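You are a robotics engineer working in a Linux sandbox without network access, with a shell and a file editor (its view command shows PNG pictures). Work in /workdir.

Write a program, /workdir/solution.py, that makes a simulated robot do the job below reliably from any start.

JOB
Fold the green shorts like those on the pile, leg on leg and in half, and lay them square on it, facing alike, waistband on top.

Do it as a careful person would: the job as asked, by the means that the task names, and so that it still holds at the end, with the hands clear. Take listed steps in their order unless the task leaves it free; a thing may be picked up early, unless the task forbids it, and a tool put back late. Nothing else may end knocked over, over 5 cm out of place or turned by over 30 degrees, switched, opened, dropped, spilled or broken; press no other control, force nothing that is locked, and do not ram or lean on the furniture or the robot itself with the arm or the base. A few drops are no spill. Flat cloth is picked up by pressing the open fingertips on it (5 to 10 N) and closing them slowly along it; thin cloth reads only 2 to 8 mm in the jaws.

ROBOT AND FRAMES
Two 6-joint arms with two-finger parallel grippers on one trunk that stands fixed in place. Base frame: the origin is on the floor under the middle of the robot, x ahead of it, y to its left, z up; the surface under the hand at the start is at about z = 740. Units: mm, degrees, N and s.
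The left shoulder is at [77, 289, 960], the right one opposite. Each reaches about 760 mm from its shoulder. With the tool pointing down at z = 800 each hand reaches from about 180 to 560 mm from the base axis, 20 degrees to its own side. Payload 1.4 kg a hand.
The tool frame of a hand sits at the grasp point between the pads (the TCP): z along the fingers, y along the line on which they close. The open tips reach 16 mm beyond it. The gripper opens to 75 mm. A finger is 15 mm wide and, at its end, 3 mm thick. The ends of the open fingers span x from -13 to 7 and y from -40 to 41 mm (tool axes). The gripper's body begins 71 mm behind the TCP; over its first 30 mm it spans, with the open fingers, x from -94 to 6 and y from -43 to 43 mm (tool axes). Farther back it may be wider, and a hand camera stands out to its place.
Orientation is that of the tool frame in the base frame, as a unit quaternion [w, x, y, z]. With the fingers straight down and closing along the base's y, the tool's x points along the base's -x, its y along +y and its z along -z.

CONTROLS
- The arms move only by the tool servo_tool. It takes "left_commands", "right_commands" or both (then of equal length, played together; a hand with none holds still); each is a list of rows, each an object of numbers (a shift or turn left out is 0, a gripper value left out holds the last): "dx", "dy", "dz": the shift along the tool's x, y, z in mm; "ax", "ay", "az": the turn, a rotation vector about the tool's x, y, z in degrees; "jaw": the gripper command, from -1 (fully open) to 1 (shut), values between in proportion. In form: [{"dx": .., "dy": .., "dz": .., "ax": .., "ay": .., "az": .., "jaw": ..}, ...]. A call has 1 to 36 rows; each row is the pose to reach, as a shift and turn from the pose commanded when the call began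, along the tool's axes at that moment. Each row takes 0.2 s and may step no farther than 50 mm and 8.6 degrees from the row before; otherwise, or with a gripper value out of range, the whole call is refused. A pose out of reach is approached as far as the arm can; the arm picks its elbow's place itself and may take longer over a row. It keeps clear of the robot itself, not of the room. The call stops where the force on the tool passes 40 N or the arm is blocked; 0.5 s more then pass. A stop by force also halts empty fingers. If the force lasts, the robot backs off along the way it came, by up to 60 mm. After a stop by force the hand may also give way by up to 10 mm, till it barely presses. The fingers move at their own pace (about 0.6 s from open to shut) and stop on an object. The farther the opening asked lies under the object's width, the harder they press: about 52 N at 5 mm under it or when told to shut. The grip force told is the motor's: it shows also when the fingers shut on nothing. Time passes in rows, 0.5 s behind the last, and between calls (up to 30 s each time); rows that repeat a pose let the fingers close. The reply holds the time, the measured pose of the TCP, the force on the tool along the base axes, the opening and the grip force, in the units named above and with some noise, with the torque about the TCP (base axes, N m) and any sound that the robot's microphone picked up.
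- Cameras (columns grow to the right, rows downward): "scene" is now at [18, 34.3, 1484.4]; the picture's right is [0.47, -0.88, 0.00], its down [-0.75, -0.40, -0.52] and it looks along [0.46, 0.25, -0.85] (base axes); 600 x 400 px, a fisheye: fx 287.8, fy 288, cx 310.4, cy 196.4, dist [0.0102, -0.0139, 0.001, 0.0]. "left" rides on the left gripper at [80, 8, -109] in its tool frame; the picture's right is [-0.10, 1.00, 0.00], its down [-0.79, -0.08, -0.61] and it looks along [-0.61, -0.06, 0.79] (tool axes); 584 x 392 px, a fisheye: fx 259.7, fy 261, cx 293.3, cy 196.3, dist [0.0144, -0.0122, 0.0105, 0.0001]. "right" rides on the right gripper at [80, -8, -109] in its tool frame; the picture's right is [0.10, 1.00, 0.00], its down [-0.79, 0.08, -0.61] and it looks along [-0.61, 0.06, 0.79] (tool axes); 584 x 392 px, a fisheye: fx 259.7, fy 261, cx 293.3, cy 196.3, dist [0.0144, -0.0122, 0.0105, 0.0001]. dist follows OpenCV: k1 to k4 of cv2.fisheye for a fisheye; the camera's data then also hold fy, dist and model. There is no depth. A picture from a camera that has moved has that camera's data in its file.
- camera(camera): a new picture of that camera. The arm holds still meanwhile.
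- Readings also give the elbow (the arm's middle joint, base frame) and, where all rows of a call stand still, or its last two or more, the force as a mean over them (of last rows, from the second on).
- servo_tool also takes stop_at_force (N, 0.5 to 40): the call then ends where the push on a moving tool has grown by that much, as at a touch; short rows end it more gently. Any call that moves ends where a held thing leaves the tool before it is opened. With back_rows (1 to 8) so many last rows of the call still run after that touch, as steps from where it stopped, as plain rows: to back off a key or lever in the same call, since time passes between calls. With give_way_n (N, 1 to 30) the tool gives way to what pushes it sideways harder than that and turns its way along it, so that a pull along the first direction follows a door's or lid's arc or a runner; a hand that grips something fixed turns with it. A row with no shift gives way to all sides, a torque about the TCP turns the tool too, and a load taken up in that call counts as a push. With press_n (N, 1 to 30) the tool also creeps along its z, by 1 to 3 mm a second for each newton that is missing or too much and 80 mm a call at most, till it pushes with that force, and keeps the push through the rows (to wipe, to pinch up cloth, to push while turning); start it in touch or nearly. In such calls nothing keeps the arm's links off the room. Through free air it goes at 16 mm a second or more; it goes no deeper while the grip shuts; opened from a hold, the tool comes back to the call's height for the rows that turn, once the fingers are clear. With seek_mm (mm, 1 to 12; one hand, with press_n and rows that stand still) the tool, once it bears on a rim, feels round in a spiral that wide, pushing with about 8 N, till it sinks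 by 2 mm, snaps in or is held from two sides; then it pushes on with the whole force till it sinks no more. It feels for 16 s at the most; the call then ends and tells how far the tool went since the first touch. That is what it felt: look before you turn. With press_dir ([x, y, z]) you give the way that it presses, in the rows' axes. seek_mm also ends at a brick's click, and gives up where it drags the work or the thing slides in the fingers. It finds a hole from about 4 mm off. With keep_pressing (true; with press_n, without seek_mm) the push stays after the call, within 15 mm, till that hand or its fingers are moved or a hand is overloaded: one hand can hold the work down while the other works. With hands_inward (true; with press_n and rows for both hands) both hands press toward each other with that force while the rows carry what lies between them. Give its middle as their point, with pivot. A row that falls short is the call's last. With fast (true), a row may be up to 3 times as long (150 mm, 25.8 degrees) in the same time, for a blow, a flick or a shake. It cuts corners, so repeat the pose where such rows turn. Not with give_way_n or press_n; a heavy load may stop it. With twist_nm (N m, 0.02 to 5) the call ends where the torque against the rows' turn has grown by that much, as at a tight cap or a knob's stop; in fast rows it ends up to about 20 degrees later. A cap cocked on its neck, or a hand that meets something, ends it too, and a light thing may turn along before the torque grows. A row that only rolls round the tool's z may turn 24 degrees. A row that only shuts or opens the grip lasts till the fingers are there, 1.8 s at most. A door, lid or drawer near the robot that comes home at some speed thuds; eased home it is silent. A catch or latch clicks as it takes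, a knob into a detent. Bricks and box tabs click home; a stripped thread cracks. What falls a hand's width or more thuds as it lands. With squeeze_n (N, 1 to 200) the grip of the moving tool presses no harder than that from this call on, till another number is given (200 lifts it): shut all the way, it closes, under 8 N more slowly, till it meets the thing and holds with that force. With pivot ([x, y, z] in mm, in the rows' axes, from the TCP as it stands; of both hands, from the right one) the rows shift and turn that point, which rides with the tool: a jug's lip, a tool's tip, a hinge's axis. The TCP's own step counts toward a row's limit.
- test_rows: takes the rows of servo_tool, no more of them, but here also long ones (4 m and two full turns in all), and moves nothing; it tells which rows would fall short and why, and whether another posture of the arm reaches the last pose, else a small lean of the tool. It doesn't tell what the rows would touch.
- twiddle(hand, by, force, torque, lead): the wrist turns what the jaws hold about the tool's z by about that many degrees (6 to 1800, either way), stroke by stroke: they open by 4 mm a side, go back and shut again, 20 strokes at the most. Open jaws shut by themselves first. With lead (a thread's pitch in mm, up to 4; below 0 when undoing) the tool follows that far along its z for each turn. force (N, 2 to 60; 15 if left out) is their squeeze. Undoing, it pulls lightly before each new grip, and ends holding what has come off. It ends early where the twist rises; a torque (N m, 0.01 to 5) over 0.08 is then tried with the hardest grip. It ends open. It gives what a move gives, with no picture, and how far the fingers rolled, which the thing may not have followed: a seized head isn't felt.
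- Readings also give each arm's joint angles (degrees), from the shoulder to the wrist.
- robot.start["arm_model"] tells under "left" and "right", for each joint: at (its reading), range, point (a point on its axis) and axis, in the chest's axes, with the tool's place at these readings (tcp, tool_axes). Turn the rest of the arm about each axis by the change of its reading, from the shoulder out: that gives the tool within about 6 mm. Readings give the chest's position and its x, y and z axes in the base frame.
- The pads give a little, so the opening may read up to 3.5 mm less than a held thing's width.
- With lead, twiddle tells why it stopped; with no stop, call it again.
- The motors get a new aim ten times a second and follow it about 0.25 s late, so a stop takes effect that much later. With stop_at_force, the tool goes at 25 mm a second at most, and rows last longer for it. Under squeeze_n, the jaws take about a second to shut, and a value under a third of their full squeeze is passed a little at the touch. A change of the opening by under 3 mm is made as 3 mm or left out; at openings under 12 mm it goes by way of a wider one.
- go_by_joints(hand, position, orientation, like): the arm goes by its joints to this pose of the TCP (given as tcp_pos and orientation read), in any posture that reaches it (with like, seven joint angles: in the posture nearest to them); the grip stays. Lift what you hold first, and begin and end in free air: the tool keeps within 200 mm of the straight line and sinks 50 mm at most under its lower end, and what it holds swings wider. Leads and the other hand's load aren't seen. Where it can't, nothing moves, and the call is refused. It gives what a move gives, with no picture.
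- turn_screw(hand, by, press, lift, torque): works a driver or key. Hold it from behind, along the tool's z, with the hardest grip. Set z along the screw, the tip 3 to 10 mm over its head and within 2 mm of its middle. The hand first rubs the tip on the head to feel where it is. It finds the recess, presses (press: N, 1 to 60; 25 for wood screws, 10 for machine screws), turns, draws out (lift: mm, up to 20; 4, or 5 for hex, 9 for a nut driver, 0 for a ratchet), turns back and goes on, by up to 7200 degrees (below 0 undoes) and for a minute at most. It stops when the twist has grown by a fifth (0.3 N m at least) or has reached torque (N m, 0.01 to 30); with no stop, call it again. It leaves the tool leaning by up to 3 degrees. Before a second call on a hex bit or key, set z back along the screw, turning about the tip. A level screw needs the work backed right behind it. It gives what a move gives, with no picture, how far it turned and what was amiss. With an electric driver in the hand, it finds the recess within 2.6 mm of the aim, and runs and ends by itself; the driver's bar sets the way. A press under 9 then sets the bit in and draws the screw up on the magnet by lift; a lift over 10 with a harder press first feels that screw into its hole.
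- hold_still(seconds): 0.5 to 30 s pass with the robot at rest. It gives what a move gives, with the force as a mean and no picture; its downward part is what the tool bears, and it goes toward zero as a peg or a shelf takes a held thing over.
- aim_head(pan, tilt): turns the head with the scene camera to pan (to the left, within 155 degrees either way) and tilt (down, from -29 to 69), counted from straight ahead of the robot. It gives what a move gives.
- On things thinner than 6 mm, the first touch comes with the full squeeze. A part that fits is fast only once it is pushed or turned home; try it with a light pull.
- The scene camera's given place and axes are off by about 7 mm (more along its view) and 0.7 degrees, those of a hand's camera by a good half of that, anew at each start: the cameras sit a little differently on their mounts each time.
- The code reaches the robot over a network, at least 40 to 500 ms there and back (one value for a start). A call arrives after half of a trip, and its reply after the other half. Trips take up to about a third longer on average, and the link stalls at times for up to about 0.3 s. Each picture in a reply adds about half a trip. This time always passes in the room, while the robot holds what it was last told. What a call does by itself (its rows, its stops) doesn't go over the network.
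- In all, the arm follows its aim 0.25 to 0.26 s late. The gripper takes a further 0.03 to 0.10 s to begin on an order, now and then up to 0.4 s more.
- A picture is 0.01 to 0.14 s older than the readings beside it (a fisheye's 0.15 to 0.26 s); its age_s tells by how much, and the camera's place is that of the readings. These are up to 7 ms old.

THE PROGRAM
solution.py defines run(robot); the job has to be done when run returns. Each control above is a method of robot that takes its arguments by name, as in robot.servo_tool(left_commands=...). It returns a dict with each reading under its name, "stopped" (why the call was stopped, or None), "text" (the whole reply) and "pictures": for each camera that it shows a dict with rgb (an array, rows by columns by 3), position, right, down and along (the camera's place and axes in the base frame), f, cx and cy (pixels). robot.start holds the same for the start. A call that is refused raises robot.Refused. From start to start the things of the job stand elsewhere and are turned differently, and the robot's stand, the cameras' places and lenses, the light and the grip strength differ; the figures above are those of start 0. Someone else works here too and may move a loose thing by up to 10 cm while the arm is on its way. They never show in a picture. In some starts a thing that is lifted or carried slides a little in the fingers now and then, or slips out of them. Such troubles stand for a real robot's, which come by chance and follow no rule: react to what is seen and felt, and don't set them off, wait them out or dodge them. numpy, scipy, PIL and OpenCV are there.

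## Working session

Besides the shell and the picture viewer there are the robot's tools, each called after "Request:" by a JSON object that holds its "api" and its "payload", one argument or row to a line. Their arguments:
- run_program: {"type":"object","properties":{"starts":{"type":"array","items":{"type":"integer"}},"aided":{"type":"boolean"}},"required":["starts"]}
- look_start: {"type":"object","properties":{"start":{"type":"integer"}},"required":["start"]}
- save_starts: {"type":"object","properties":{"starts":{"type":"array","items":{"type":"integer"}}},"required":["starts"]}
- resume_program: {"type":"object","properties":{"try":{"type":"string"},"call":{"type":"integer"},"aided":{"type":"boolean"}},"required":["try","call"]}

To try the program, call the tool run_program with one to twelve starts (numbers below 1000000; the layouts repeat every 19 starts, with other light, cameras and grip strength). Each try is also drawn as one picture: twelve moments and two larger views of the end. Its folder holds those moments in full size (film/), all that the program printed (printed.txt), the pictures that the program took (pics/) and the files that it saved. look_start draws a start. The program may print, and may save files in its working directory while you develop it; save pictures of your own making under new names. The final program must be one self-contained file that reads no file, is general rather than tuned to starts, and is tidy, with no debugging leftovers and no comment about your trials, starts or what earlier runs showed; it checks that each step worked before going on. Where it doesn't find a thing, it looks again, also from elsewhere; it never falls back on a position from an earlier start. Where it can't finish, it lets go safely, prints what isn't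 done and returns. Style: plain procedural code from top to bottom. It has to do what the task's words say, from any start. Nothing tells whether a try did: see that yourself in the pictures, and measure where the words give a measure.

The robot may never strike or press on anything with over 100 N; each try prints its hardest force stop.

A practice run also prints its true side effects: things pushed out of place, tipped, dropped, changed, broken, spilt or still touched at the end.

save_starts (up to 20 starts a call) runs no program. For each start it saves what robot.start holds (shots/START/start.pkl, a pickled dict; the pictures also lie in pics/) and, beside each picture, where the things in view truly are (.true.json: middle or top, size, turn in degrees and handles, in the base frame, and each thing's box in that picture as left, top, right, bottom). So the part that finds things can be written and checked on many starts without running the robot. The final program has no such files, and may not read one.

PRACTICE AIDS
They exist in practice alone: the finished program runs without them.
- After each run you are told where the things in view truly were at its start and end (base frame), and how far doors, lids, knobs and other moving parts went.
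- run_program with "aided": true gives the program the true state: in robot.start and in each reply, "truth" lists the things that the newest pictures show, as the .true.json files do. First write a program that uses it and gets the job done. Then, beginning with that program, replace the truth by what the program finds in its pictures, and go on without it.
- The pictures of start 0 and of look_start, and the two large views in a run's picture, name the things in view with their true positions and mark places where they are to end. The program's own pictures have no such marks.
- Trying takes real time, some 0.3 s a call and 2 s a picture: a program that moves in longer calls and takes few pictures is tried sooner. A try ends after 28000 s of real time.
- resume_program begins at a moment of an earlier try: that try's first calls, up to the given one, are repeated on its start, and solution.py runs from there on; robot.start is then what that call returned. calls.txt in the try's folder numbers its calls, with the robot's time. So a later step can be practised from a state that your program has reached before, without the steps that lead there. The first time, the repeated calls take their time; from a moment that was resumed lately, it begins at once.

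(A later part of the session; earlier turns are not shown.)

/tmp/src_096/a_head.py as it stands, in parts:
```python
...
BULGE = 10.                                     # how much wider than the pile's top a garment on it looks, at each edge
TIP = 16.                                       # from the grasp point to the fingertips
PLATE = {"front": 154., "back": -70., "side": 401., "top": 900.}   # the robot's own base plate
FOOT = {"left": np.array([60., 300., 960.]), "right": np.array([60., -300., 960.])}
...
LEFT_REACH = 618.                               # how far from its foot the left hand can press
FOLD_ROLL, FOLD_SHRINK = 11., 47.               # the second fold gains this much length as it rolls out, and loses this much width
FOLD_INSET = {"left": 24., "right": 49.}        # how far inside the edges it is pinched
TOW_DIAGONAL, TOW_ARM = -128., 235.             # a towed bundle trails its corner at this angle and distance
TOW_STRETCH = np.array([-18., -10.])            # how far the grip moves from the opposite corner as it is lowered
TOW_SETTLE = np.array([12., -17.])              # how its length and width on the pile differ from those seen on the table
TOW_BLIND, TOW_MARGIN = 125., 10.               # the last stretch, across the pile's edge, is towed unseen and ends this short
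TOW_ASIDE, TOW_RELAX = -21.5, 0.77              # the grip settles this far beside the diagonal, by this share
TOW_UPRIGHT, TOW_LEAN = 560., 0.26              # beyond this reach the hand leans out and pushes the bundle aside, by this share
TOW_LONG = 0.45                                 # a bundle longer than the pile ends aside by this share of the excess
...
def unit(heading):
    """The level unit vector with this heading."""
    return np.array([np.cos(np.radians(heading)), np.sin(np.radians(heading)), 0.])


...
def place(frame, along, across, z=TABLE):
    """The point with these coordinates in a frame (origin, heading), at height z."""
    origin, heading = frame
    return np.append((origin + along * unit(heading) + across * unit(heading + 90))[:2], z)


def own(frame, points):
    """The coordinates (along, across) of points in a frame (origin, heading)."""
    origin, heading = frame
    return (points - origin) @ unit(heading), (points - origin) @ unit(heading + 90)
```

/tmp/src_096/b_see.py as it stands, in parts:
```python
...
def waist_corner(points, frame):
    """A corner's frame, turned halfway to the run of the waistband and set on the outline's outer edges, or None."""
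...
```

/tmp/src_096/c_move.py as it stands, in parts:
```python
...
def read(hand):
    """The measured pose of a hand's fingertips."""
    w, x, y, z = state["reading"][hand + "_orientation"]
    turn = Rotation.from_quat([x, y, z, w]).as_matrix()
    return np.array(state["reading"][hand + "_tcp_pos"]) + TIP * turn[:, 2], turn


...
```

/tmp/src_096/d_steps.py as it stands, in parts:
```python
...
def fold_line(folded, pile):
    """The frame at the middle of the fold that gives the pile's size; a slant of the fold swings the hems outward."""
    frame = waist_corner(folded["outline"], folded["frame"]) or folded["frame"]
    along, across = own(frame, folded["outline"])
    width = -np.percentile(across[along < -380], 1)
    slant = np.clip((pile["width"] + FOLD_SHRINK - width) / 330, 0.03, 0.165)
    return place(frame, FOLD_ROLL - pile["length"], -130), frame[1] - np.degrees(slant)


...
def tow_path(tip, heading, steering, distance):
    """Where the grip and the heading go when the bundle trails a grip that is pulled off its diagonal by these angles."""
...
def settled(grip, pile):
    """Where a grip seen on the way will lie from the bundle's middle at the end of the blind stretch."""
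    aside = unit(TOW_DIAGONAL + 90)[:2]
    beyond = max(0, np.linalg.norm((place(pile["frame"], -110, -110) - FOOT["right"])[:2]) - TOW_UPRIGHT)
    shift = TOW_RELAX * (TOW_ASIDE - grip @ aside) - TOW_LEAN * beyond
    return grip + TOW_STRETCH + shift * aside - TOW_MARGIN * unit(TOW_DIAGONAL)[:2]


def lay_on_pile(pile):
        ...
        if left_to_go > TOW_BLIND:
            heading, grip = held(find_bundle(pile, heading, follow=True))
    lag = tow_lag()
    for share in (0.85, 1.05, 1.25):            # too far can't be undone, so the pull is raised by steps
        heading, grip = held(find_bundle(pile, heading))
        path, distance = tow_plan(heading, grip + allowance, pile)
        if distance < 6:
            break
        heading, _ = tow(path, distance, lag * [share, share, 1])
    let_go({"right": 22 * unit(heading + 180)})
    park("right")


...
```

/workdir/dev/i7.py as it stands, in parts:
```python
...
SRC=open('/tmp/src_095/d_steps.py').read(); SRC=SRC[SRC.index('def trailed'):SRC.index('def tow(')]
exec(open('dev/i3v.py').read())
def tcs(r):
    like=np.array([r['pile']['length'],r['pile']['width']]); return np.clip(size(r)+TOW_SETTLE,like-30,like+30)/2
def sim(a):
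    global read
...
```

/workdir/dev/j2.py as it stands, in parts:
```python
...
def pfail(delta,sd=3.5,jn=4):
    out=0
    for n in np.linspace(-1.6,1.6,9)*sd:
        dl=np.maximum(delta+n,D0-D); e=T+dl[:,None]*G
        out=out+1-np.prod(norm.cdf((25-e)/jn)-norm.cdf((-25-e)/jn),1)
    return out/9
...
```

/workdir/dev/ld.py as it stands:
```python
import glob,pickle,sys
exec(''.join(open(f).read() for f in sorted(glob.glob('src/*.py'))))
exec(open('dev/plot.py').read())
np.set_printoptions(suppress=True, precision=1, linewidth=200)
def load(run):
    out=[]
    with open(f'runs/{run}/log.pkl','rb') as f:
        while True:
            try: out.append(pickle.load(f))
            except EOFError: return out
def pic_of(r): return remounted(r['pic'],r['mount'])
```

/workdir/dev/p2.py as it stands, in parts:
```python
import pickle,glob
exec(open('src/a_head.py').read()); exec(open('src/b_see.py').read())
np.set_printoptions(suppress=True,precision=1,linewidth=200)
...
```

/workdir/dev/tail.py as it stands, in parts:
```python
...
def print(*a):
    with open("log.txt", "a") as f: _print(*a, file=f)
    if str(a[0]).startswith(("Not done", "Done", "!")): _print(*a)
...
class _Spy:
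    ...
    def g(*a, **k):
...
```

```bash
cd /workdir; cat > dev/j6.py <<'E'
import sys,io,contextlib
with contextlib.redirect_stdout(io.StringIO()): exec(open('dev/j5.py').read())
rows={}
for r,a in zip(O,adj):
    pile=r['pile']; B=r['B0']; d0,p0=own((pile['frame'][0],pile['frame'][1]-128),place(B['frame'],*-r['tc'],0))
    r['d0'],r['p0'],r['h0']=d0,p0,B['frame'][1]-pile['frame'][1]
    r['wc']=(r['Q'][5]-[133,150])@pu; r['q']=r['arr'][1]-1.4*(r['arr'][2]-2.3)
    rows.setdefault(int(r['d'].split('start')[1])%19,[]).append(r)
for k,R in sorted(rows.items(),key=lambda kv:np.mean([r['p0']/r['d0'] for r in kv[1]])):
    r=R[0]; print(f"{k:2d} pile {r['fr'][0][0]:.0f},{r['fr'][0][1]:.0f},{r['fr'][1]:4.0f} d0 {r['d0']:.0f} p0 {r['p0']:.0f} h0 {r['h0']:.0f} far {max(0,np.linalg.norm((place(r['pile']['frame'],-110,-110)-FOOT['right'])[:2])-560):3.0f}",' | '.join(f"{r['d'][1:3]} q{r['q']:4.0f} p{r['box']@pu:4.0f} wc{r['wc']:4.0f}" for r in R))
ratio=g(lambda r:r['p0']/r['d0']); 
for name,y in (('pbox',g(lambda r:r['box']@pu)),('wc',g(lambda r:r['wc'])),('q',g(lambda r:r['q']))):
    print(name,y.mean().round(1),y[adj>0].mean().round(1))
    reg(y[ok],name,ratio=ratio[ok]-.7,adj=adj[ok]/2.3)
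    reg(y[ok],name,ratio=ratio[ok]-.7,far=X['far'][ok],adj=adj[ok]/2.3)
    reg(y[ok],name,ratio=ratio[ok]-.7,far=X['far'][ok],l=X['l'][ok],adj=adj[ok]/2.3)
    reg(y[ok],name,d0=g(lambda r:r['d0']+450)[ok],p0=g(lambda r:r['p0']+300)[ok],far=X['far'][ok],adj=adj[ok]/2.3)
E
python3 dev/j6.py
```

```text
 9 pile 405,-728,  26 d0 -679 p0 -129 h0 -7 far  84 93 q  -9 p  19 wc  17 | 93 q -12 p   6 wc   2 | 94 q -32 p  -6 wc -19 | 95 q -24 p   2 wc  -2 | 96 q -37 p  -0 wc -11
15 pile 367,-628,  22 d0 -576 p0 -134 h0 1 far   0 93 q -17 p  -2 wc  -0 | 95 q  -7 p  12 wc  26 | 96 q -12 p  -0 wc   6
10 pile 424,-669,  25 d0 -618 p0 -153 h0 -4 far  40 93 q -16 p   4 wc   1 | 94 q -16 p  -4 wc  -1 | 96 q -14 p   5 wc   8
16 pile 425,-628,  22 d0 -553 p0 -179 h0 -4 far   0 93 q -13 p -17 wc -24 | 94 q  -4 p  -1 wc  10 | 95 q -12 p -17 wc -26 | 96 q  -7 p   8 wc  13
18 pile 337,-546,   5 d0 -461 p0 -211 h0 15 far   0 93 q -13 p  -5 wc -18 | 95 q  13 p   0 wc   2
 0 pile 399,-587,  12 d0 -499 p0 -230 h0 5 far   0 94 q -15 p  -8 wc  -6
 7 pile 420,-514,  13 d0 -424 p0 -212 h0 9 far   0 93 q  -8 p  -0 wc   9 | 95 q   6 p  -3 wc -12
 3 pile 420,-612,  13 d0 -521 p0 -265 h0 9 far   0 94 q -21 p  -9 wc -11
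 1 pile 385,-619,   8 d0 -518 p0 -261 h0 14 far   0 94 q -19 p -11 wc -12 | 95 q  -7 p   2 wc  -9
 4 pile 368,-527,   5 d0 -431 p0 -235 h0 18 far   0 94 q  -8 p  -1 wc -19 | 96 q -33 p -14 wc -16
 8 pile 448,-530,   9 d0 -407 p0 -273 h0 10 far   0 94 q  15 p  -3 wc  -6 | 96 q -23 p -10 wc -12
11 pile 433,-637,   4 d0 -481 p0 -354 h0 14 far   0 93 q -12 p   5 wc  14 | 95 q  -5 p   1 wc  -2
14 pile 440,-528,   4 d0 -391 p0 -300 h0 14 far   0 93 q   9 p  12 wc  19 | 95 q  31 p  19 wc  25 | 96 q   0 p   4 wc  22
 2 pile 407,-654,  -2 d0 -472 p0 -399 h0 24 far   0 94 q -24 p  -8 wc -27 | 96 q -29 p -15 wc -48
12 pile 501,-508,   6 d0 -345 p0 -323 h0 15 far   0 93 q  -6 p -13 wc -17 | 94 q  13 p   1 wc  -3 | 95 q  32 p   2 wc  12 | 96 q   2 p   8 wc  14
17 pile 439,-484,  -4 d0 -303 p0 -313 h0 23 far   0 94 q  34 p  20 wc  25 | 95 q  22 p  15 wc  14 | 96 q   9 p  29 wc  33
 6 pile 395,-586, -14 d0 -338 p0 -432 h0 37 far   0 94 q  -4 p  -8 wc -19 | 96 q  -9 p   5 wc  10
 5 pile 426,-542, -13 d0 -292 p0 -401 h0 36 far   0 93 q   2 p  -8 wc  -9 | 95 q   9 p   8 wc  10
13 pile 364,-491, -22 d0 -253 p0 -377 h0 43 far   0 93 q   4 p   2 wc -11 | 95 q  10 p  13 wc  17 | 96 q -19 p  -1 wc  -8
pbox 0.7 2.9
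pbox     sd 9.88 -> loo 9.86  c -1.22 ratio 4.26±3.52 adj 4.92±2.81
pbox     sd 9.88 -> loo 9.80  c -2.39 ratio 7.58±3.92 far 0.10±0.06 adj 5.15±2.75
pbox     sd 9.88 -> loo 9.38  c -2.80 ratio 7.95±3.73 far 0.07±0.06 l 0.44±0.18 adj 5.94±2.63
pbox     sd 9.88 -> loo 9.66  c -3.71 d0 0.05±0.02 p0 0.03±0.03 far 0.17±0.07 adj 4.48±2.72
wc -0.8 2.8
wc       sd 15.47 -> loo 15.43  c -4.08 ratio 3.82±5.51 adj 9.12±4.39
wc       sd 15.47 -> loo 15.83  c -4.33 ratio 4.51±6.35 far 0.02±0.10 adj 9.16±4.44
wc       sd 15.47 -> loo 14.81  c -5.10 ratio 5.20±5.91 far -0.05±0.09 l 0.81±0.29 adj 10.63±4.16
wc       sd 15.47 -> loo 15.86  c -6.49 d0 0.06±0.04 p0 0.05±0.05 far 0.09±0.11 adj 8.13±4.44
q -5.8 -4.4
q        sd 16.30 -> loo 15.03  c -5.77 ratio 19.24±5.36 adj 2.37±4.27
q        sd 16.30 -> loo 14.82  c -4.15 ratio 14.63±6.00 far -0.14±0.09 adj 2.06±4.20
q        sd 16.30 -> loo 15.15  c -3.97 ratio 14.47±6.04 far -0.13±0.09 l -0.19±0.30 adj 1.72±4.26
q        sd 16.30 -> loo 13.34  c -7.81 d0 0.13±0.03 p0 0.08±0.04 far 0.03±0.10 adj 0.20±3.81
```

```bash
cd /workdir; cat > dev/j7.py <<'E'
import sys,io,contextlib
with contextlib.redirect_stdout(io.StringIO()): exec(open('dev/j2.py').read())
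T0=T.copy(); Gp=np.array([.7,-.6,-.9,.7]); old=(adj==0)
for dp in (-5,-3,-1,0,2):
    out=[]
    for t in (-6,-4,-2,0):
        T=T0+(dp+3.5*old)[:,None]*Gp; out.append(pfail(t-D,jn=5).mean()*100)
    print(dp,np.round(out,1))
for dw in (-4,-2,0,2,4,6):
    T=T0+(-2+3.5*old)[:,None]*Gp+dw/2*np.array([0,0,1,1]); W=T[:,2:].sum(1)
    print('dw',dw,(pfail(-2-D,jn=5).mean()*100).round(1),((1-norm.cdf((25-W)/5)+norm.cdf((-25-W)/5)).mean()*100).round(1))
print('096 last d',D[-12:].round(),D[-12:].mean(),'first',D0[-12:].round())
O2=pickle.load(open('dev/j3.pkl','rb')); H=[]
for r in O2:
    f=r['folded']; fr=waist_corner(f['outline'],f['frame']) or f['frame']; a,c=own(fr,f['outline'])
    H.append([-np.median(c[(abs(a+310)<70)&(c<-150)]),-np.mean(c[(abs(a+310)<70)&(c<-150)]),-np.mean(c[(abs(a+290)<90)&(c<-150)]),-np.percentile(c[a<-380],1),np.clip((r['pile']['width']+(44 if r['d']<'094' else 47)+np.percentile(c[a<-380],1))/330,.03,.165)])
H=np.array(H); print(H.mean(0),H.std(0),H[12:,4].mean())
ok=g(lambda r:r['d']!='096_start249')>0
for i in range(3):
    reg(g(lambda r:r['size'][1])[ok],'w',sl=330*(H[ok,4]-.1316),hip=H[ok,i]-H[:,i].mean()); reg(Y['wid'][ok],'wid',sl=330*(H[ok,4]-.1316),hip=H[ok,i]-H[:,i].mean())
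E
python3 dev/j7.py; cat dev/g6.py; cat dev/build.py
```

```text
-5 [11.7 10.2  9.5  9.7]
-3 [10.5  9.2  8.9  9.5]
-1 [10.   9.1  9.1 10. ]
0 [10.   9.3  9.4 10.6]
2 [10.7 10.2 10.8 12.3]
dw -4 10.5 7.2
dw -2 9.6 5.4
dw 0 8.9 4.1
dw 2 8.4 3.5
dw 4 8.2 3.4
dw 6 8.3 3.9
096 last d [-4. -3. -1.  2.  7.  2. -4. -0. -0.  2.  2. -3.] -0.03681213879572798 first [-13. -13. -19. -21.   3.   2. -10. -11. -22. -32. -12.  -6.]
[295.6 291.  287.2 303.8   0.1] [3.8 3.6 3.5 5.2 0. ] 0.13551577323214253
w        sd 7.06 -> loo 6.61  c 314.53 sl 0.88±0.25 hip 1.11±0.37
wid      sd 9.57 -> loo 9.86  c -3.90 sl 0.47±0.37 hip 0.95±0.55
w        sd 7.06 -> loo 6.30  c 314.56 sl 1.03±0.25 hip 1.45±0.39
wid      sd 9.57 -> loo 9.53  c -3.85 sl 0.71±0.37 hip 1.46±0.58
w        sd 7.06 -> loo 6.35  c 314.53 sl 0.89±0.22 hip 1.29±0.36
wid      sd 9.57 -> loo 9.52  c -3.87 sl 0.58±0.33 hip 1.35±0.53
exec(open('dev/ld.py').read())
A=load('090_start142'); L=[r for r in A if r['cam']=='scene' and r['stage']=='lay_on_pile']
pile=pile_in(pic_of([r for r in A if r['cam']=='scene' and r['stage']=='flatten_crease'][-1]))
it=iter(L[1:]); state['reading']=L[0]['reading']; cur=[L[0]]
def look(c): return pic_of(cur[0])
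def tow_lag(): return np.zeros(3)
def tow(path,distance,lag):
    r=next(it,cur[0]); cur[0]=r; state['reading']=r['reading']; k=int(np.ceil(len(path)/4))
    left=distance*(1-k/len(path)); print('tow',round(distance),path[-1][0].round(),round(path[-1][1],1),'left',round(left))
    return trailed(path[k-1][1],read('right')[0]-path[k-1][0]),left
_p=tow_plan
def tow_plan(*a): print('  plan',np.round(a[0],1),a[1].round(),a[3:]); return _p(*a)
def let_go(x): print('let go',x)
def park(x): pass
lay_on_pile(pile)
# build.py [final | RUN CALL EXP] : builds solution.py
import sys,glob,pickle,re
src=''.join(open(f).read() for f in sorted(glob.glob('src/*.py')))
if sys.argv[1:2]!=['final']:
    stages=[n for n in ('get_ready','crimp_seam','take_hems','fold_leg_on_leg','lay_leg_on_leg','flatten_crease','flatten_bundle','fold_in_half','lay_on_pile','check_result','nudge') if f'def {n}(' in src]
    traced=[n for n in ('head_error','hand_error','open_shorts','slit_near','hem_edges','centre_seam','seam_offset','leg_on_leg_in','pile_in','tip_error','bundle_in','tow_plan','fold_line','pile_shift','misfit_on') if f'def {n}(' in src]
    src+=f'\nSTAGES={stages}\nTRACED={traced}\nRESUME=None\n'
    if len(sys.argv)==2:
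        src+=open(f'dev/{sys.argv[1]}.py').read()
    if len(sys.argv)>3:
        m=pickle.load(open(f'runs/{sys.argv[1]}/marks.pkl','rb'))[int(sys.argv[2])]
        print('resume before',m[0])
        src+=f'RESUME=({sys.argv[2]},{m[1]!r})\n'+open(f'dev/{sys.argv[3]}.py').read()
    src=src.replace('#VARIANTS#',open('dev/variants.py').read())
    src+=open('dev/tail.py').read()
open('solution.py','w').write(src)
compile(src,'solution.py','exec')
```

```bash
cd /workdir; cat dev/i7.py; echo ------; cat dev/i3.py; echo ------; cat dev/i3v.py; nproc
```

```text
import sys; names=sys.argv[1:]; sys.argv.append('x')
exec(open('dev/i9.py').read().split("M=dict")[0])
RES={}
for s in T: RES.setdefault(s['d'],{})[s['back']]=s['hb']-run(s,lambda a,v,s,p,h:np.sin(a-R(5.8))/206,0)
exec(open('dev/g11.py').read().split("for name,y in Y.items()")[0])
from multiprocessing import Pool
SRC=open('/tmp/src_095/d_steps.py').read(); SRC=SRC[SRC.index('def trailed'):SRC.index('def tow(')]
exec(open('dev/i3v.py').read())
def tcs(r):
    like=np.array([r['pile']['length'],r['pile']['width']]); return np.clip(size(r)+TOW_SETTLE,like-30,like+30)/2
def sim(a):
    global read
    i,name=a; r=D[i]; exec(V[name],globals()); pile=r['pile']; tc=tcs(r); res=RES[r['d']]
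    Gs=[np.array(own(l['F'],l['tip']))+tc for l in r['L'][:r['k']+1]]
    L0=r['L'][0]; tip=L0['tip']*[1,1,0]; h=L0['F'][1]; G=Gs[0]; hs=h; looked=True; n=0; smax=0; hmax=0; miss=0; el=0; total=0
    for n in range(20):
        read=lambda hand:(tip,None)
        path,dist=tow_plan(hs,settled(G,pile),pile); k=int(np.ceil(len(path)/4)); left=dist*(1-k/len(path)); total+=dist-left
        if not looked: smax=max(smax,abs((heading_of(path[k-1][0]-tip)-(hs+path[k-1][1])/2+128+180)%360-180))
        for p,hp in path[:k]:
            st=(heading_of(p-tip)-h+128+180)%360-180; pass
            h=roll(h,[tip,p],-122.2,206); tip=p
        back=1+np.argmin(abs((left+dist)/2-np.array([170,250,340,450,650])))
        if looked: h+=res.get(back,0)
        looked=left>TOW_BLIND; hs=h if looked else hp; hmax=max(hmax,h)
        if looked: G=Gs[max(-len(Gs),-back)]; arr=(pp(r,place((tip,h),*-G)),h-r['fr'][1]); miss=max(miss,abs(h-hp))
        if left<1: break
    far=X['far'][i]; p=0.67*pp(r,tip)+0.37*arr[0]-0.56*arr[1]+0.2*far+20.4
    return arr[0],arr[1],arr[0]-1.55*(arr[1]-2.3)+0.26*far,p,hs-pile['frame'][1],smax,hmax,miss,total
I=sorted([i for i,r in enumerate(D) if r['d'] in RES],key=lambda i:int(D[i]['d'].split('start')[1])%19); LAY=np.array([int(D[i]['d'].split('start')[1])%19 for i in I])
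for name in names:
    with Pool() as pool: R=np.array(pool.map(sim,[(i,name) for i in I]))
    print(name,'[parr harr q p h steer hmax miss total]\n mean',R.mean(0).round(1),'\n sd  ',R.std(0).round(1),'\n max ',abs(R).max(0).round(1))
    for k,c in (('q',2),('p',3)): print('',k,'by layout',np.array([R[LAY==l,c].mean() for l in range(19)]).round().astype(int))
------
import sys; names=sys.argv[1:]; sys.argv.append('x')
exec(open('dev/g11.py').read().split("for name,y in Y.items()")[0])
from multiprocessing import Pool
SRC=open('src/d_steps.py').read(); SRC=SRC[SRC.index('def trailed'):SRC.index('def tow(')]
exec(open('dev/i3v.py').read())
def tcs(r):
    like=np.array([r['pile']['length'],r['pile']['width']]); return np.clip(size(r)+TOW_SETTLE,like-30,like+30)/2
def sim(a):
    global read
    i,name,seed=a; r=D[i]; rng=np.random.default_rng(seed+100*i); exec(V[name],globals()); pile=r['pile']; tc=tcs(r)
    L0=r['L'][0]; tip=L0['tip']*[1,1,0]; h=L0['F'][1]; G=np.array(own(L0['F'],L0['tip']))+tc; Ga=grip(r); hs=h; looked=True; n=0; smax=0; hmax=0; miss=0
    for n in range(20):
        read=lambda hand:(tip,None)
        path,dist=tow_plan(hs,settled(G,pile),pile); k=int(np.ceil(len(path)/4)); left=dist*(1-k/len(path)); end=path[-1][0]
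        if not looked: smax=max(smax,abs((heading_of(path[k-1][0]-tip)-(hs+path[k-1][1])/2+128+180)%360-180))
        for p,hp in path[:k]:
            for f in range(4):
                sh=(p-tip)/(4-f); lf=np.linalg.norm(tip+sh/2-end)+15; h+=np.degrees(sh@unit(h+np.interp(lf,[150,400],[-132,-119.5])+90)/190.6); tip=tip+sh
        h+=rng.normal()*np.interp((left+dist)/2,[170,250,340,420,480],[1.4,2.5,3.4,2.8,1.8])
        looked=left>TOW_BLIND; hs=h if looked else hp; hmax=max(hmax,h)
        if looked: G=Ga; arr=(pp(r,place((tip,h),*-G)),h-r['fr'][1]); miss=max(miss,abs(h-hp))
        if left<1: break
    far=X['far'][i]; p=0.67*pp(r,tip)+0.37*arr[0]-0.56*arr[1]+0.2*far+20.4
    return arr[0],arr[1],arr[0]-1.55*(arr[1]-2.3)+0.26*far,p,hs-pile['frame'][1],smax,hmax,miss,n
lay={}
for i,r in enumerate(D): lay[int(r['d'].split('start')[1])%19]=i
for name in names:
    J=[(lay[l],name,s) for l in sorted(lay) for s in range(3)]
    with Pool() as pool: R=np.array(pool.map(sim,J))
    print(name,'[parr harr q p h steer hmax miss n]\n mean',R.mean(0).round(1),'\n sd  ',R.std(0).round(1),'\n max ',abs(R).max(0).round(1)); print(' q by layout',R[:,2].reshape(-1,3).mean(1).round()); print(' p by layout',R[:,3].reshape(-1,3).mean(1).round())
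------
V={'now':SRC}
def var(D1,A1,lo=110,hi=170,s=SRC):
    s=s.replace('''def trailed(heading, shift):''','''def trailed(heading, shift, left=0):''').replace('unit(heading + TOW_DIAGONAL + 90) / TOW_ARM)',f'unit(heading + np.interp(left,[{lo},{hi}],[TOW_DIAGONAL,{D1}]) + 90) / np.interp(left,[{lo},{hi}],[TOW_ARM,{A1}]))')
    return s.replace('''    for angle in steering:''','''    for i,angle in enumerate(steering):''').replace('trailed(heading, shift)\n','trailed(heading, shift, distance*(1-(i+.5)/len(steering)))\n')
V['a']=var(-122,200)
V['b']=var(-118,195,100,350)
V['c']=var(-116,195,130,400)
def soft(s,lim,w): return s.replace("*beyond, 0.01","*beyond, *(%g*np.clip(-%g-v[:-1],0,None)*(np.arange(count)>=count/4)), 0.01"%(w,lim))
V['d']=soft(V['a'],40,0.3)
V['e']=soft(V['a'],30,0.3)
V['f']=soft(var(-122,170),40,0.2)
V['g']=soft(SRC,35,0.3)
V['h']=soft(SRC,25,0.2)
V['i']=soft(SRC,25,0.4)
V['j']=soft(SRC,35,0.3).replace('2.5 *','1.8 *')
V['k']=SRC.replace("*beyond, 0.01","*beyond, *(0.3*np.clip(-35-v[:-1],0,None))[int(np.ceil(count/4)):], 0.01")
V['l']=SRC.replace("*beyond, 0.01","*beyond, *(0.3*np.clip(-35-v[:-1],0,None)), 0.01")
2
```

```bash
cd /workdir; sed -i "s#/tmp/src_095/d_steps.py#/tmp/src_096/d_steps.py#" dev/i7.py; cat > dev/i3v.py <<'E'
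V={'now':SRC}
def axle(w,arm=235,at=140,bias=0,s=SRC):
    return s.replace("        return [*middle[:2],",f"""        off=[own((goal,goal_heading+TOW_DIAGONAL),p-{arm}*unit(h+TOW_DIAGONAL))[1] for p,h in [(tip,heading),*path]]
        q=np.interp(v[-1]-{at},np.linspace(0,v[-1],count+1),off)-{bias}
        return [{w}*q*(v[-1]>{at}),*middle[:2],""")
V['a']=axle(.3); V['b']=axle(.6); V['c']=axle(1.2); V['d']=axle(.6,bias=-6); V['e']=axle(1.2,bias=-6); V['f']=axle(.6,260,bias=-6)
V['g']=axle(.6,at=110,bias=-4)
E
time python3 dev/i7.py now b c e 2>&1 | tail -30
```

```text
168
now [parr harr q p h steer hmax miss total]
 mean [ -9.    4.3  -9.3  -2.7   1.9   9.3  63.3   5.5 769.6] 
 sd   [11.3  5.2 11.5  4.   0.9  5.6 12.7  3.  84.4] 
 max  [ 32.   19.2  34.4  11.2   4.1  22.4  85.4  13.1 951.8]
 q by layout [-12  -9  -4  -9 -27 -22 -22 -11 -21  -3 -13 -10 -16 -11   9 -13 -10   7  -1]
 p by layout [-1  0  3  0 -6 -6 -6 -4 -6 -4 -8 -1 -4 -2  3 -4 -3  3  0]
b [parr harr q p h steer hmax miss total]
 mean [ -9.    0.5  -3.5  -0.8   1.3  13.2  64.8   5.6 800. ] 
 sd   [14.1  6.5 12.5  4.6  1.3  9.8 12.9  2.9 88.9] 
 max  [ 33.3  19.7  32.1  10.9   3.   39.6  86.5  13.1 958.1]
 q by layout [ -9  -9  -3  -6 -18  -8  -7  -6 -11  -4 -14  -7   8   8  16 -10 -13  27   1]
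 p by layout [ 0  0  3  1 -3 -2 -2 -2 -2 -5 -9  1  3  4  5 -3 -4  9  0]
c [parr harr q p h steer hmax miss total]
 mean [-12.6  -1.8  -3.5  -0.8   1.5  22.3  65.1   5.6 822. ] 
 sd   [21.   9.2 15.   5.4  1.9 17.3 12.8  2.9 93.1] 
 max  [ 48.2  27.4  44.6  14.8   5.   58.9  87.1  13.1 984.8]
 q by layout [-11 -10  -7  -9 -15  -1   0  -5 -10  -5 -15  -8  19  16   5 -10 -17  42  -9]
 p by layout [ 0 -1  2  0 -2  0  0 -2 -2 -5 -9  1  7  7  1 -3 -5 14 -3]
e [parr harr q p h steer hmax miss total]
 mean [-16.9  -2.1  -7.2  -2.1   1.9  22.1  63.9   5.6 814.9] 
 sd   [ 18.2   9.8  16.6   5.9   2.1  18.4  13.5   3.  101. ] 
 max  [  52.5   24.8   41.    13.6    4.4   58.9   86.7   13.1 1015. ]
 q by layout [-18 -15 -13 -14 -20  -7  -5 -12 -13 -11 -21 -14  15  27   0 -16 -22  38  -2]
 p by layout [ -2  -2   0  -2  -4  -1  -1  -4  -3  -7 -11  -1   5   9   0  -5  -6  13  -1]
real	0m54.610s
user	1m44.945s
sys	0m0.181s
```

```bash
cd /workdir; python3 - <<'E'
def sub(f,a,b):
    s=open(f).read(); assert s.count(a)==1,(a,s.count(a)); open(f,'w').write(s.replace(a,b))
h,d='src/a_head.py','src/d_steps.py'
sub(h,"FOLD_ROLL, FOLD_SHRINK = 11., 47.               # the second fold gains this much length as it rolls out, and loses this much width",
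      "FOLD_ROLL, FOLD_SHRINK = 11., 25.               # the second fold gains this much length as it rolls out, and loses this much width")
sub(h,"TOW_SETTLE = np.array([12., -17.]) ","TOW_SETTLE = np.array([14., -12.]) ")
sub(h,"TOW_UPRIGHT, TOW_LEAN = 560., 0.26              # beyond this reach the hand leans out and pushes the bundle aside, by this share",
      "TOW_UPRIGHT, TOW_LEAN = 560., (0.26, 0.12)      # beyond this reach the hand leans out and pushes the bundle aside and on, by these shares")
sub(h,"TIP = 16. ","DROOP = 15.                                     # a corner that looks farther out than this hangs down the pile's side\nTIP = 16. ")
sub(d,"""    width = -np.percentile(across[along < -380], 1)
    slant = np.clip((pile["width"] + FOLD_SHRINK - width) / 330, 0.03, 0.165)
""","""    width = -across[(abs(along + 310) < 70) & (across < -150)].mean()
    slant = np.clip((pile["width"] + FOLD_SHRINK - width) / 260, 0.03, 0.165)
""")
sub(d,"""    shift = TOW_RELAX * (TOW_ASIDE - grip @ aside) - TOW_LEAN * beyond
    return grip + TOW_STRETCH + shift * aside - TOW_MARGIN * unit(TOW_DIAGONAL)[:2]
""","""    shift = TOW_RELAX * (TOW_ASIDE - grip @ aside) - TOW_LEAN[0] * beyond
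    return grip + TOW_STRETCH + shift * aside - (TOW_MARGIN + TOW_LEAN[1] * beyond) * unit(TOW_DIAGONAL)[:2]


def pull_up_corner(pile, heading, lag):
    \"\"\"Pulls on a little where the waist's corner still hangs down the pile's left side.\"\"\"
    across = own(pile["frame"], find_bundle(pile, heading)["outline"])[1]
    distance = min(2 * (np.percentile(across, 98) - pile["width"] / 2 - DROOP), 25)
    if distance > 4:
        tow(tow_path(read("right")[0] * [1, 1, 0], heading, [0], distance), distance, lag)
""")
sub(d,"""        heading, _ = tow(path, distance, lag * [share, share, 1])
""","""        heading, _ = tow(path, distance, lag * [share, share, 1])
    pull_up_corner(pile, heading, lag)
""")
E
python3 dev/build.py final; python3 dev/g6.py; cat > dev/j8.py <<'E'
exec(open('dev/ld.py').read())
O=pickle.load(open('dev/j3.pkl','rb')); S=[]
for r in O:
    f=r['folded']; fr=waist_corner(f['outline'],f['frame']) or f['frame']; S.append(np.radians(fr[1]-fold_line(f,r['pile'])[1]))
S=np.array(S); print(S.mean().round(4),S.std().round(4),S.min().round(3),S.max().round(3),S[36].round(3))
def find_bundle(pile,h): return cur
def tow(path,distance,lag): print(name,'pull',round(distance),path)
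def read(h): return np.array([300.,-700,800]),None
for r in O:
    cur,name=r['Bs'][-3],r['d']; pull_up_corner(r['pile'],r['fr'][1],0)
E
python3 dev/j8.py; cp -r src /tmp/src_097
```

```text
  plan 23.4 [-130.  -72.] ()
tow 717 [ 327. -850.    0.] 29.0 left 512
  plan 23.4 [-130.  -72.] ()
tow 718 [ 327. -850.    0.] 29.0 left 513
  plan 45.2 [-128.  -73.] ()
tow 510 [ 328. -849.    0.] 29.0 left 364
  plan 45.5 [-127.  -71.] ()
tow 383 [ 327. -847.    0.] 28.2 left 287
  plan 37.0 [-133.  -77.] ()
tow 302 [ 323. -853.    0.] 27.1 left 201
  plan 29.6 [-140.  -85.] ()
tow 217 [ 319. -862.    0.] 26.0 left 145
  plan 25.6 [-138.  -85.] ()
tow 167 [ 319. -859.    0.] 24.0 left 125
  plan 27.3 [-152.  -98.] ()
tow 27 [ 338. -891.    0.] 21.7 left 0
  plan 27.8 [-141. -110.] ()
tow 16 [ 348. -896.    0.] 24.4 left 0
  plan 27.7 [-141. -111.] ()
tow 16 [ 348. -896.    0.] 24.3 left 0
  plan 27.9 [-141. -110.] ()
tow 16 [ 348. -896.    0.] 24.5 left 0
let go {'right': array([-19.5, -10.3,   0. ])}
0.1347 0.0141 0.108 0.165 0.112
093_start168 pull 8 [(array([ 297.9, -707.3,    0. ]), np.float64(22.0))]
094_start211 pull 4 [(array([ 297.1, -703.4,    0. ]), np.float64(-2.0))]
096_start249 pull 24 [(array([ 284.3, -718.7,    0. ]), np.float64(-2.0000000000000013))]
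```

```bash
cd /workdir; sed -i 's/^FOLD_ROLL, FOLD_SHRINK = 11., 25\./FOLD_ROLL, FOLD_SHRINK = 11., 26./' src/a_head.py; python3 dev/build.py final; python3 dev/j8.py | head -1; rm -rf /tmp/src_097; cp -r src /tmp/src_097; diff -r /tmp/src_096 src
```

```text
0.1384 0.0139 0.112 0.165 0.116
diff -r /tmp/src_096/a_head.py src/a_head.py
22a23
> DROOP = 15.                                     # a corner that looks farther out than this hangs down the pile's side
33c34
< FOLD_ROLL, FOLD_SHRINK = 11., 47.               # the second fold gains this much length as it rolls out, and loses this much width
---
> FOLD_ROLL, FOLD_SHRINK = 11., 26.               # the second fold gains this much length as it rolls out, and loses this much width
37c38
< TOW_SETTLE = np.array([12., -17.])              # how its length and width on the pile differ from those seen on the table
---
> TOW_SETTLE = np.array([14., -12.])              # how its length and width on the pile differ from those seen on the table
40c41
< TOW_UPRIGHT, TOW_LEAN = 560., 0.26              # beyond this reach the hand leans out and pushes the bundle aside, by this share
---
> TOW_UPRIGHT, TOW_LEAN = 560., (0.26, 0.12)      # beyond this reach the hand leans out and pushes the bundle aside and on, by these shares
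diff -r /tmp/src_096/d_steps.py src/d_steps.py
233,234c233,234
<     width = -np.percentile(across[along < -380], 1)
<     slant = np.clip((pile["width"] + FOLD_SHRINK - width) / 330, 0.03, 0.165)
---
>     width = -across[(abs(along + 310) < 70) & (across < -150)].mean()
>     slant = np.clip((pile["width"] + FOLD_SHRINK - width) / 260, 0.03, 0.165)
364,365c364,373
<     shift = TOW_RELAX * (TOW_ASIDE - grip @ aside) - TOW_LEAN * beyond
<     return grip + TOW_STRETCH + shift * aside - TOW_MARGIN * unit(TOW_DIAGONAL)[:2]
---
>     shift = TOW_RELAX * (TOW_ASIDE - grip @ aside) - TOW_LEAN[0] * beyond
>     return grip + TOW_STRETCH + shift * aside - (TOW_MARGIN + TOW_LEAN[1] * beyond) * unit(TOW_DIAGONAL)[:2]
> 
> 
> def pull_up_corner(pile, heading, lag):
>     """Pulls on a little where the waist's corner still hangs down the pile's left side."""
>     across = own(pile["frame"], find_bundle(pile, heading)["outline"])[1]
>     distance = min(2 * (np.percentile(across, 98) - pile["width"] / 2 - DROOP), 25)
>     if distance > 4:
>         tow(tow_path(read("right")[0] * [1, 1, 0], heading, [0], distance), distance, lag)
395a404
>     pull_up_corner(pile, heading, lag)
```

Request:
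{"api": "run_program", "payload": {
  "starts": [249,266,267,268,269,270,271,272,273,274,275,276]
}}

```text
start 249: the program ran to its end; ended at 254 s after 129 calls; force stops 0; side effects: none; picture: runs/097_start249/film.png
truly, at the start (base frame, mm): green shorts middle [458.0, 16.0, 743.0], its own corners (two of the hem, then the upper outer ends) [[170.0, 288.0, 746.0], [277.0, -337.0, 746.0], [729.0, -139.0, 747.0], [663.0, 248.0, 751.0]], the middle of its top edge [697.0, 56.0, 742.0], 100% lying open
truly, at the end (base frame, mm): green shorts middle [391.0, -622.0, 780.0], its own corners (two of the hem, then the upper outer ends) [[478.0, -775.0, 789.0], [455.0, -792.0, 773.0], [556.0, -658.0, 795.0], [546.0, -658.0, 775.0]], the middle of its top edge [531.0, -475.0, 765.0], 32% lying open; folded beige shorts middle [407.0, -654.0, 764.0], turned -92.0 degrees; folded blue shorts middle [399.0, -652.0, 748.0], turned -95.0 degrees
truly, parts that move: radio tuning knob turns from 0 (shut) to 270 (open) degrees: 0 at the start, 0 to 0 on the way, 0 at the end; radio volume knob turns from 0 (shut) to 270 (open) degrees: 0 at the start, 0 to 0 on the way, 0 at the end
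Not done: the shorts are not square on the pile: their edges lie [ 7.  8. 37. -9.] mm beyond it (far, near, left, right)

start 266: the program ran to its end; ended at 279 s after 138 calls; force stops 0; side effects: none; picture: runs/097_start266/film.png
truly, at the start (base frame, mm): green shorts middle [463.0, 15.0, 743.0], its own corners (two of the hem, then the upper outer ends) [[242.0, 344.0, 746.0], [209.0, -289.0, 746.0], [694.0, -195.0, 747.0], [714.0, 197.0, 751.0]], the middle of its top edge [705.0, 3.0, 742.0], 100% lying open
truly, at the end (base frame, mm): green shorts middle [380.0, -572.0, 781.0], its own corners (two of the hem, then the upper outer ends) [[500.0, -724.0, 775.0], [454.0, -740.0, 773.0], [541.0, -577.0, 796.0], [529.0, -604.0, 776.0]], the middle of its top edge [503.0, -423.0, 773.0], 33% lying open; folded beige shorts middle [399.0, -587.0, 764.0], turned -78.0 degrees; folded blue shorts middle [394.0, -582.0, 748.0], turned -81.0 degrees
truly, parts that move: radio volume knob turns from 0 (shut) to 270 (open) degrees: 0 at the start, 0 to 0 on the way, 0 at the end; radio tuning knob turns from 0 (shut) to 270 (open) degrees: 0 at the start, 0 to 0 on the way, 0 at the end
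Done: the shorts lie folded on the pile.

start 267: the program ran to its end; ended at 277 s after 145 calls; force stops 0; side effects: none; picture: runs/097_start267/film.png
truly, at the start (base frame, mm): green shorts middle [528.0, -65.0, 743.0], its own corners (two of the hem, then the upper outer ends) [[272.0, 237.0, 746.0], [309.0, -396.0, 747.0], [781.0, -249.0, 747.0], [757.0, 143.0, 751.0]], the middle of its top edge [770.0, -51.0, 742.0], 100% lying open; folded beige shorts middle [385.0, -619.0, 764.0], turned -82.0 degrees; folded blue shorts middle [379.0, -616.0, 748.0], turned -84.0 degrees
truly, at the end (base frame, mm): green shorts middle [361.0, -599.0, 781.0], its own corners (two of the hem, then the upper outer ends) [[463.0, -755.0, 791.0], [453.0, -746.0, 773.0], [513.0, -627.0, 810.0], [523.0, -607.0, 779.0]], the middle of its top edge [484.0, -447.0, 781.0], 31% lying open; folded beige shorts middle [385.0, -619.0, 764.0], turned -82.0 degrees; folded blue shorts middle [379.0, -616.0, 748.0], turned -84.0 degrees
truly, parts that move: radio volume knob turns from 0 (shut) to 270 (open) degrees: 0 at the start, 0 to 0 on the way, 0 at the end; radio tuning knob turns from 0 (shut) to 270 (open) degrees: 0 at the start, 0 to 0 on the way, 0 at the end
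Done: the shorts lie folded on the pile.

start 268: the program ran to its end; ended at 250 s after 133 calls; force stops 0; side effects: none; picture: runs/097_start268/film.png
truly, at the start (base frame, mm): green shorts middle [458.0, 16.0, 743.0], its own corners (two of the hem, then the upper outer ends) [[170.0, 288.0, 746.0], [277.0, -337.0, 746.0], [729.0, -139.0, 747.0], [663.0, 248.0, 751.0]], the middle of its top edge [697.0, 56.0, 742.0], 100% lying open
truly, at the end (base frame, mm): green shorts middle [393.0, -624.0, 780.0], its own corners (two of the hem, then the upper outer ends) [[456.0, -805.0, 790.0], [437.0, -803.0, 773.0], [553.0, -675.0, 795.0], [552.0, -665.0, 776.0]], the middle of its top edge [545.0, -483.0, 781.0], 33% lying open; folded beige shorts middle [407.0, -654.0, 764.0], turned -92.0 degrees; folded blue shorts middle [399.0, -652.0, 748.0], turned -95.0 degrees
truly, parts that move: radio volume knob turns from 0 (shut) to 270 (open) degrees: 0 at the start, 0 to 0 on the way, 0 at the end; radio tuning knob turns from 0 (shut) to 270 (open) degrees: 0 at the start, 0 to 0 on the way, 0 at the end
Done: the shorts lie folded on the pile.

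start 269: the program ran to its end; ended at 282 s after 150 calls; force stops 0; side effects: none; picture: runs/097_start269/film.png
truly, at the start (base frame, mm): green shorts middle [488.0, 39.0, 743.0], its own corners (two of the hem, then the upper outer ends) [[298.0, 387.0, 747.0], [207.0, -240.0, 747.0], [698.0, -191.0, 747.0], [754.0, 197.0, 751.0]], the middle of its top edge [727.0, 5.0, 742.0], 100% lying open
truly, at the end (base frame, mm): green shorts middle [390.0, -598.0, 781.0], its own corners (two of the hem, then the upper outer ends) [[499.0, -746.0, 786.0], [478.0, -765.0, 767.0], [554.0, -609.0, 796.0], [545.0, -593.0, 774.0]], the middle of its top edge [501.0, -425.0, 782.0], 33% lying open; folded beige shorts middle [420.0, -612.0, 764.0], turned -77.0 degrees; folded blue shorts middle [414.0, -606.0, 748.0], turned -79.0 degrees
truly, parts that move: radio volume knob turns from 0 (shut) to 270 (open) degrees: 0 at the start, 0 to 0 on the way, 0 at the end; radio tuning knob turns from 0 (shut) to 270 (open) degrees: 0 at the start, 0 to 0 on the way, 0 at the end
Done: the shorts lie folded on the pile.

start 270: the program ran to its end; ended at 291 s after 141 calls; force stops 0; side effects: none; picture: runs/097_start270/film.png
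truly, at the start (base frame, mm): green shorts middle [506.0, 32.0, 743.0], its own corners (two of the hem, then the upper outer ends) [[250.0, 335.0, 746.0], [287.0, -298.0, 746.0], [759.0, -152.0, 747.0], [735.0, 240.0, 751.0]], the middle of its top edge [748.0, 46.0, 742.0], 100% lying open; folded beige shorts middle [368.0, -527.0, 764.0], turned -85.0 degrees; folded blue shorts middle [361.0, -526.0, 748.0], turned -87.0 degrees
truly, at the end (base frame, mm): green shorts middle [340.0, -503.0, 781.0], its own corners (two of the hem, then the upper outer ends) [[432.0, -650.0, 791.0], [428.0, -670.0, 774.0], [493.0, -545.0, 796.0], [499.0, -505.0, 777.0]], the middle of its top edge [464.0, -360.0, 785.0], 32% lying open; folded beige shorts middle [368.0, -527.0, 764.0], turned -85.0 degrees; folded blue shorts middle [361.0, -526.0, 748.0], turned -87.0 degrees
truly, parts that move: radio volume knob turns from 0 (shut) to 270 (open) degrees: 0 at the start, 0 to 0 on the way, 0 at the end; radio tuning knob turns from 0 (shut) to 270 (open) degrees: 0 at the start, 0 to 0 on the way, 0 at the end
Done: the shorts lie folded on the pile.

start 271: the program ran to its end; ended at 256 s after 137 calls; force stops 0; side effects: none; picture: runs/097_start271/film.png
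truly, at the start (base frame, mm): green shorts middle [432.0, 42.0, 743.0], its own corners (two of the hem, then the upper outer ends) [[168.0, 337.0, 746.0], [223.0, -295.0, 746.0], [690.0, -135.0, 747.0], [655.0, 257.0, 751.0]], the middle of its top edge [673.0, 63.0, 742.0], 100% lying open
truly, at the end (base frame, mm): green shorts middle [424.0, -513.0, 782.0], its own corners (two of the hem, then the upper outer ends) [[488.0, -679.0, 793.0], [467.0, -692.0, 773.0], [544.0, -597.0, 801.0], [553.0, -584.0, 778.0]], the middle of its top edge [577.0, -408.0, 784.0], 29% lying open; folded beige shorts middle [426.0, -542.0, 764.0], turned -103.0 degrees; folded blue shorts middle [425.0, -532.0, 748.0], turned -106.0 degrees
truly, parts that move: radio volume knob turns from 0 (shut) to 270 (open) degrees: 0 at the start, 0 to 0 on the way, 0 at the end; radio tuning knob turns from 0 (shut) to 270 (open) degrees: 0 at the start, 0 to 0 on the way, 0 at the end
Done: the shorts lie folded on the pile.

start 272: the program ran to its end; ended at 291 s after 127 calls; force stops 0; side effects: none; picture: runs/097_start272/film.png
truly, at the start (base frame, mm): green shorts middle [460.0, 23.0, 743.0], its own corners (two of the hem, then the upper outer ends) [[205.0, 326.0, 746.0], [240.0, -307.0, 746.0], [712.0, -162.0, 747.0], [690.0, 230.0, 751.0]], the middle of its top edge [702.0, 36.0, 742.0], 100% lying open
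truly, at the end (base frame, mm): green shorts middle [366.0, -571.0, 780.0], its own corners (two of the hem, then the upper outer ends) [[372.0, -760.0, 779.0], [361.0, -742.0, 761.0], [487.0, -682.0, 786.0], [475.0, -569.0, 773.0]], the middle of its top edge [554.0, -506.0, 786.0], 32% lying open; folded beige shorts middle [395.0, -586.0, 764.0], turned -104.0 degrees; folded blue shorts middle [394.0, -575.0, 748.0], turned -107.0 degrees
truly, parts that move: radio tuning knob turns from 0 (shut) to 270 (open) degrees: 0 at the start, 0 to 0 on the way, 0 at the end; radio volume knob turns from 0 (shut) to 270 (open) degrees: 0 at the start, 0 to 0 on the way, 0 at the end
Not done: the shorts are not square on the pile: their edges lie [ -7.  32. -24.  16.] mm beyond it (far, near, left, right)

start 273: the program ran to its end; ended at 292 s after 126 calls; force stops 0; side effects: none; picture: runs/097_start273/film.png
truly, at the start (base frame, mm): green shorts middle [546.0, 83.0, 743.0], its own corners (two of the hem, then the upper outer ends) [[278.0, 375.0, 746.0], [340.0, -256.0, 746.0], [806.0, -91.0, 747.0], [767.0, 300.0, 751.0]], the middle of its top edge [787.0, 106.0, 742.0], 100% lying open
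truly, at the end (base frame, mm): green shorts middle [401.0, -498.0, 781.0], its own corners (two of the hem, then the upper outer ends) [[493.0, -669.0, 788.0], [482.0, -666.0, 771.0], [557.0, -524.0, 789.0], [497.0, -454.0, 774.0]], the middle of its top edge [523.0, -341.0, 782.0], 31% lying open; folded beige shorts middle [420.0, -515.0, 764.0], turned -77.0 degrees; folded blue shorts middle [414.0, -509.0, 748.0], turned -80.0 degrees
truly, parts that move: radio volume knob turns from 0 (shut) to 270 (open) degrees: 0 at the start, 0 to 0 on the way, 0 at the end; radio tuning knob turns from 0 (shut) to 270 (open) degrees: 0 at the start, 0 to 0 on the way, 0 at the end
Done: the shorts lie folded on the pile.

start 274: the program ran to its end; ended at 267 s after 134 calls; force stops 0; side effects: none; picture: runs/097_start274/film.png
truly, at the start (base frame, mm): green shorts middle [532.0, 133.0, 743.0], its own corners (two of the hem, then the upper outer ends) [[308.0, 460.0, 746.0], [281.0, -173.0, 746.0], [765.0, -76.0, 747.0], [781.0, 317.0, 751.0]], the middle of its top edge [774.0, 123.0, 742.0], 100% lying open
truly, at the end (base frame, mm): green shorts middle [425.0, -514.0, 781.0], its own corners (two of the hem, then the upper outer ends) [[520.0, -670.0, 792.0], [500.0, -681.0, 774.0], [576.0, -529.0, 810.0], [584.0, -525.0, 778.0]], the middle of its top edge [540.0, -349.0, 781.0], 31% lying open; folded beige shorts middle [448.0, -530.0, 764.0], turned -81.0 degrees; folded blue shorts middle [442.0, -526.0, 748.0], turned -84.0 degrees
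truly, parts that move: radio volume knob turns from 0 (shut) to 270 (open) degrees: 0 at the start, 0 to 0 on the way, 0 at the end; radio tuning knob turns from 0 (shut) to 270 (open) degrees: 0 at the start, 0 to 0 on the way, 0 at the end
Done: the shorts lie folded on the pile.

start 275: the program ran to its end; ended at 328 s after 141 calls; force stops 0; side effects: none; picture: runs/097_start275/film.png
truly, at the start (base frame, mm): green shorts middle [459.0, -46.0, 743.0], its own corners (two of the hem, then the upper outer ends) [[257.0, 295.0, 746.0], [188.0, -335.0, 746.0], [678.0, -269.0, 747.0], [720.0, 122.0, 751.0]], the middle of its top edge [700.0, -72.0, 742.0], 100% lying open
truly, at the end (base frame, mm): green shorts middle [379.0, -711.0, 781.0], its own corners (two of the hem, then the upper outer ends) [[525.0, -829.0, 783.0], [502.0, -836.0, 773.0], [540.0, -685.0, 801.0], [539.0, -681.0, 778.0]], the middle of its top edge [452.0, -520.0, 777.0], 32% lying open; folded beige shorts middle [405.0, -728.0, 764.0], turned -64.0 degrees; folded blue shorts middle [387.0, -715.0, 748.0], turned -67.0 degrees
truly, parts that move: radio volume knob turns from 0 (shut) to 270 (open) degrees: 0 at the start, 0 to 0 on the way, 0 at the end; radio tuning knob turns from 0 (shut) to 270 (open) degrees: 0 at the start, 0 to 0 on the way, 0 at the end
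Done: the shorts lie folded on the pile.

start 276: the program ran to its end; ended at 259 s after 137 calls; force stops 0; side effects: none; picture: runs/097_start276/film.png
truly, at the start (base frame, mm): green shorts middle [490.0, -35.0, 743.0], its own corners (two of the hem, then the upper outer ends) [[199.0, 234.0, 746.0], [313.0, -390.0, 746.0], [763.0, -187.0, 747.0], [692.0, 199.0, 751.0]], the middle of its top edge [728.0, 8.0, 742.0], 100% lying open
truly, at the end (base frame, mm): green shorts middle [393.0, -653.0, 781.0], its own corners (two of the hem, then the upper outer ends) [[532.0, -783.0, 780.0], [501.0, -803.0, 773.0], [558.0, -627.0, 797.0], [554.0, -634.0, 777.0]], the middle of its top edge [475.0, -469.0, 774.0], 33% lying open; folded beige shorts middle [424.0, -669.0, 764.0], turned -65.0 degrees; folded blue shorts middle [406.0, -656.0, 748.0], turned -68.0 degrees
truly, parts that move: radio volume knob turns from 0 (shut) to 270 (open) degrees: 0 at the start, 0 to 0 on the way, 0 at the end; radio tuning knob turns from 0 (shut) to 270 (open) degrees: 0 at the start, 0 to 0 on the way, 0 at the end
Done: the shorts lie folded on the pile.
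```

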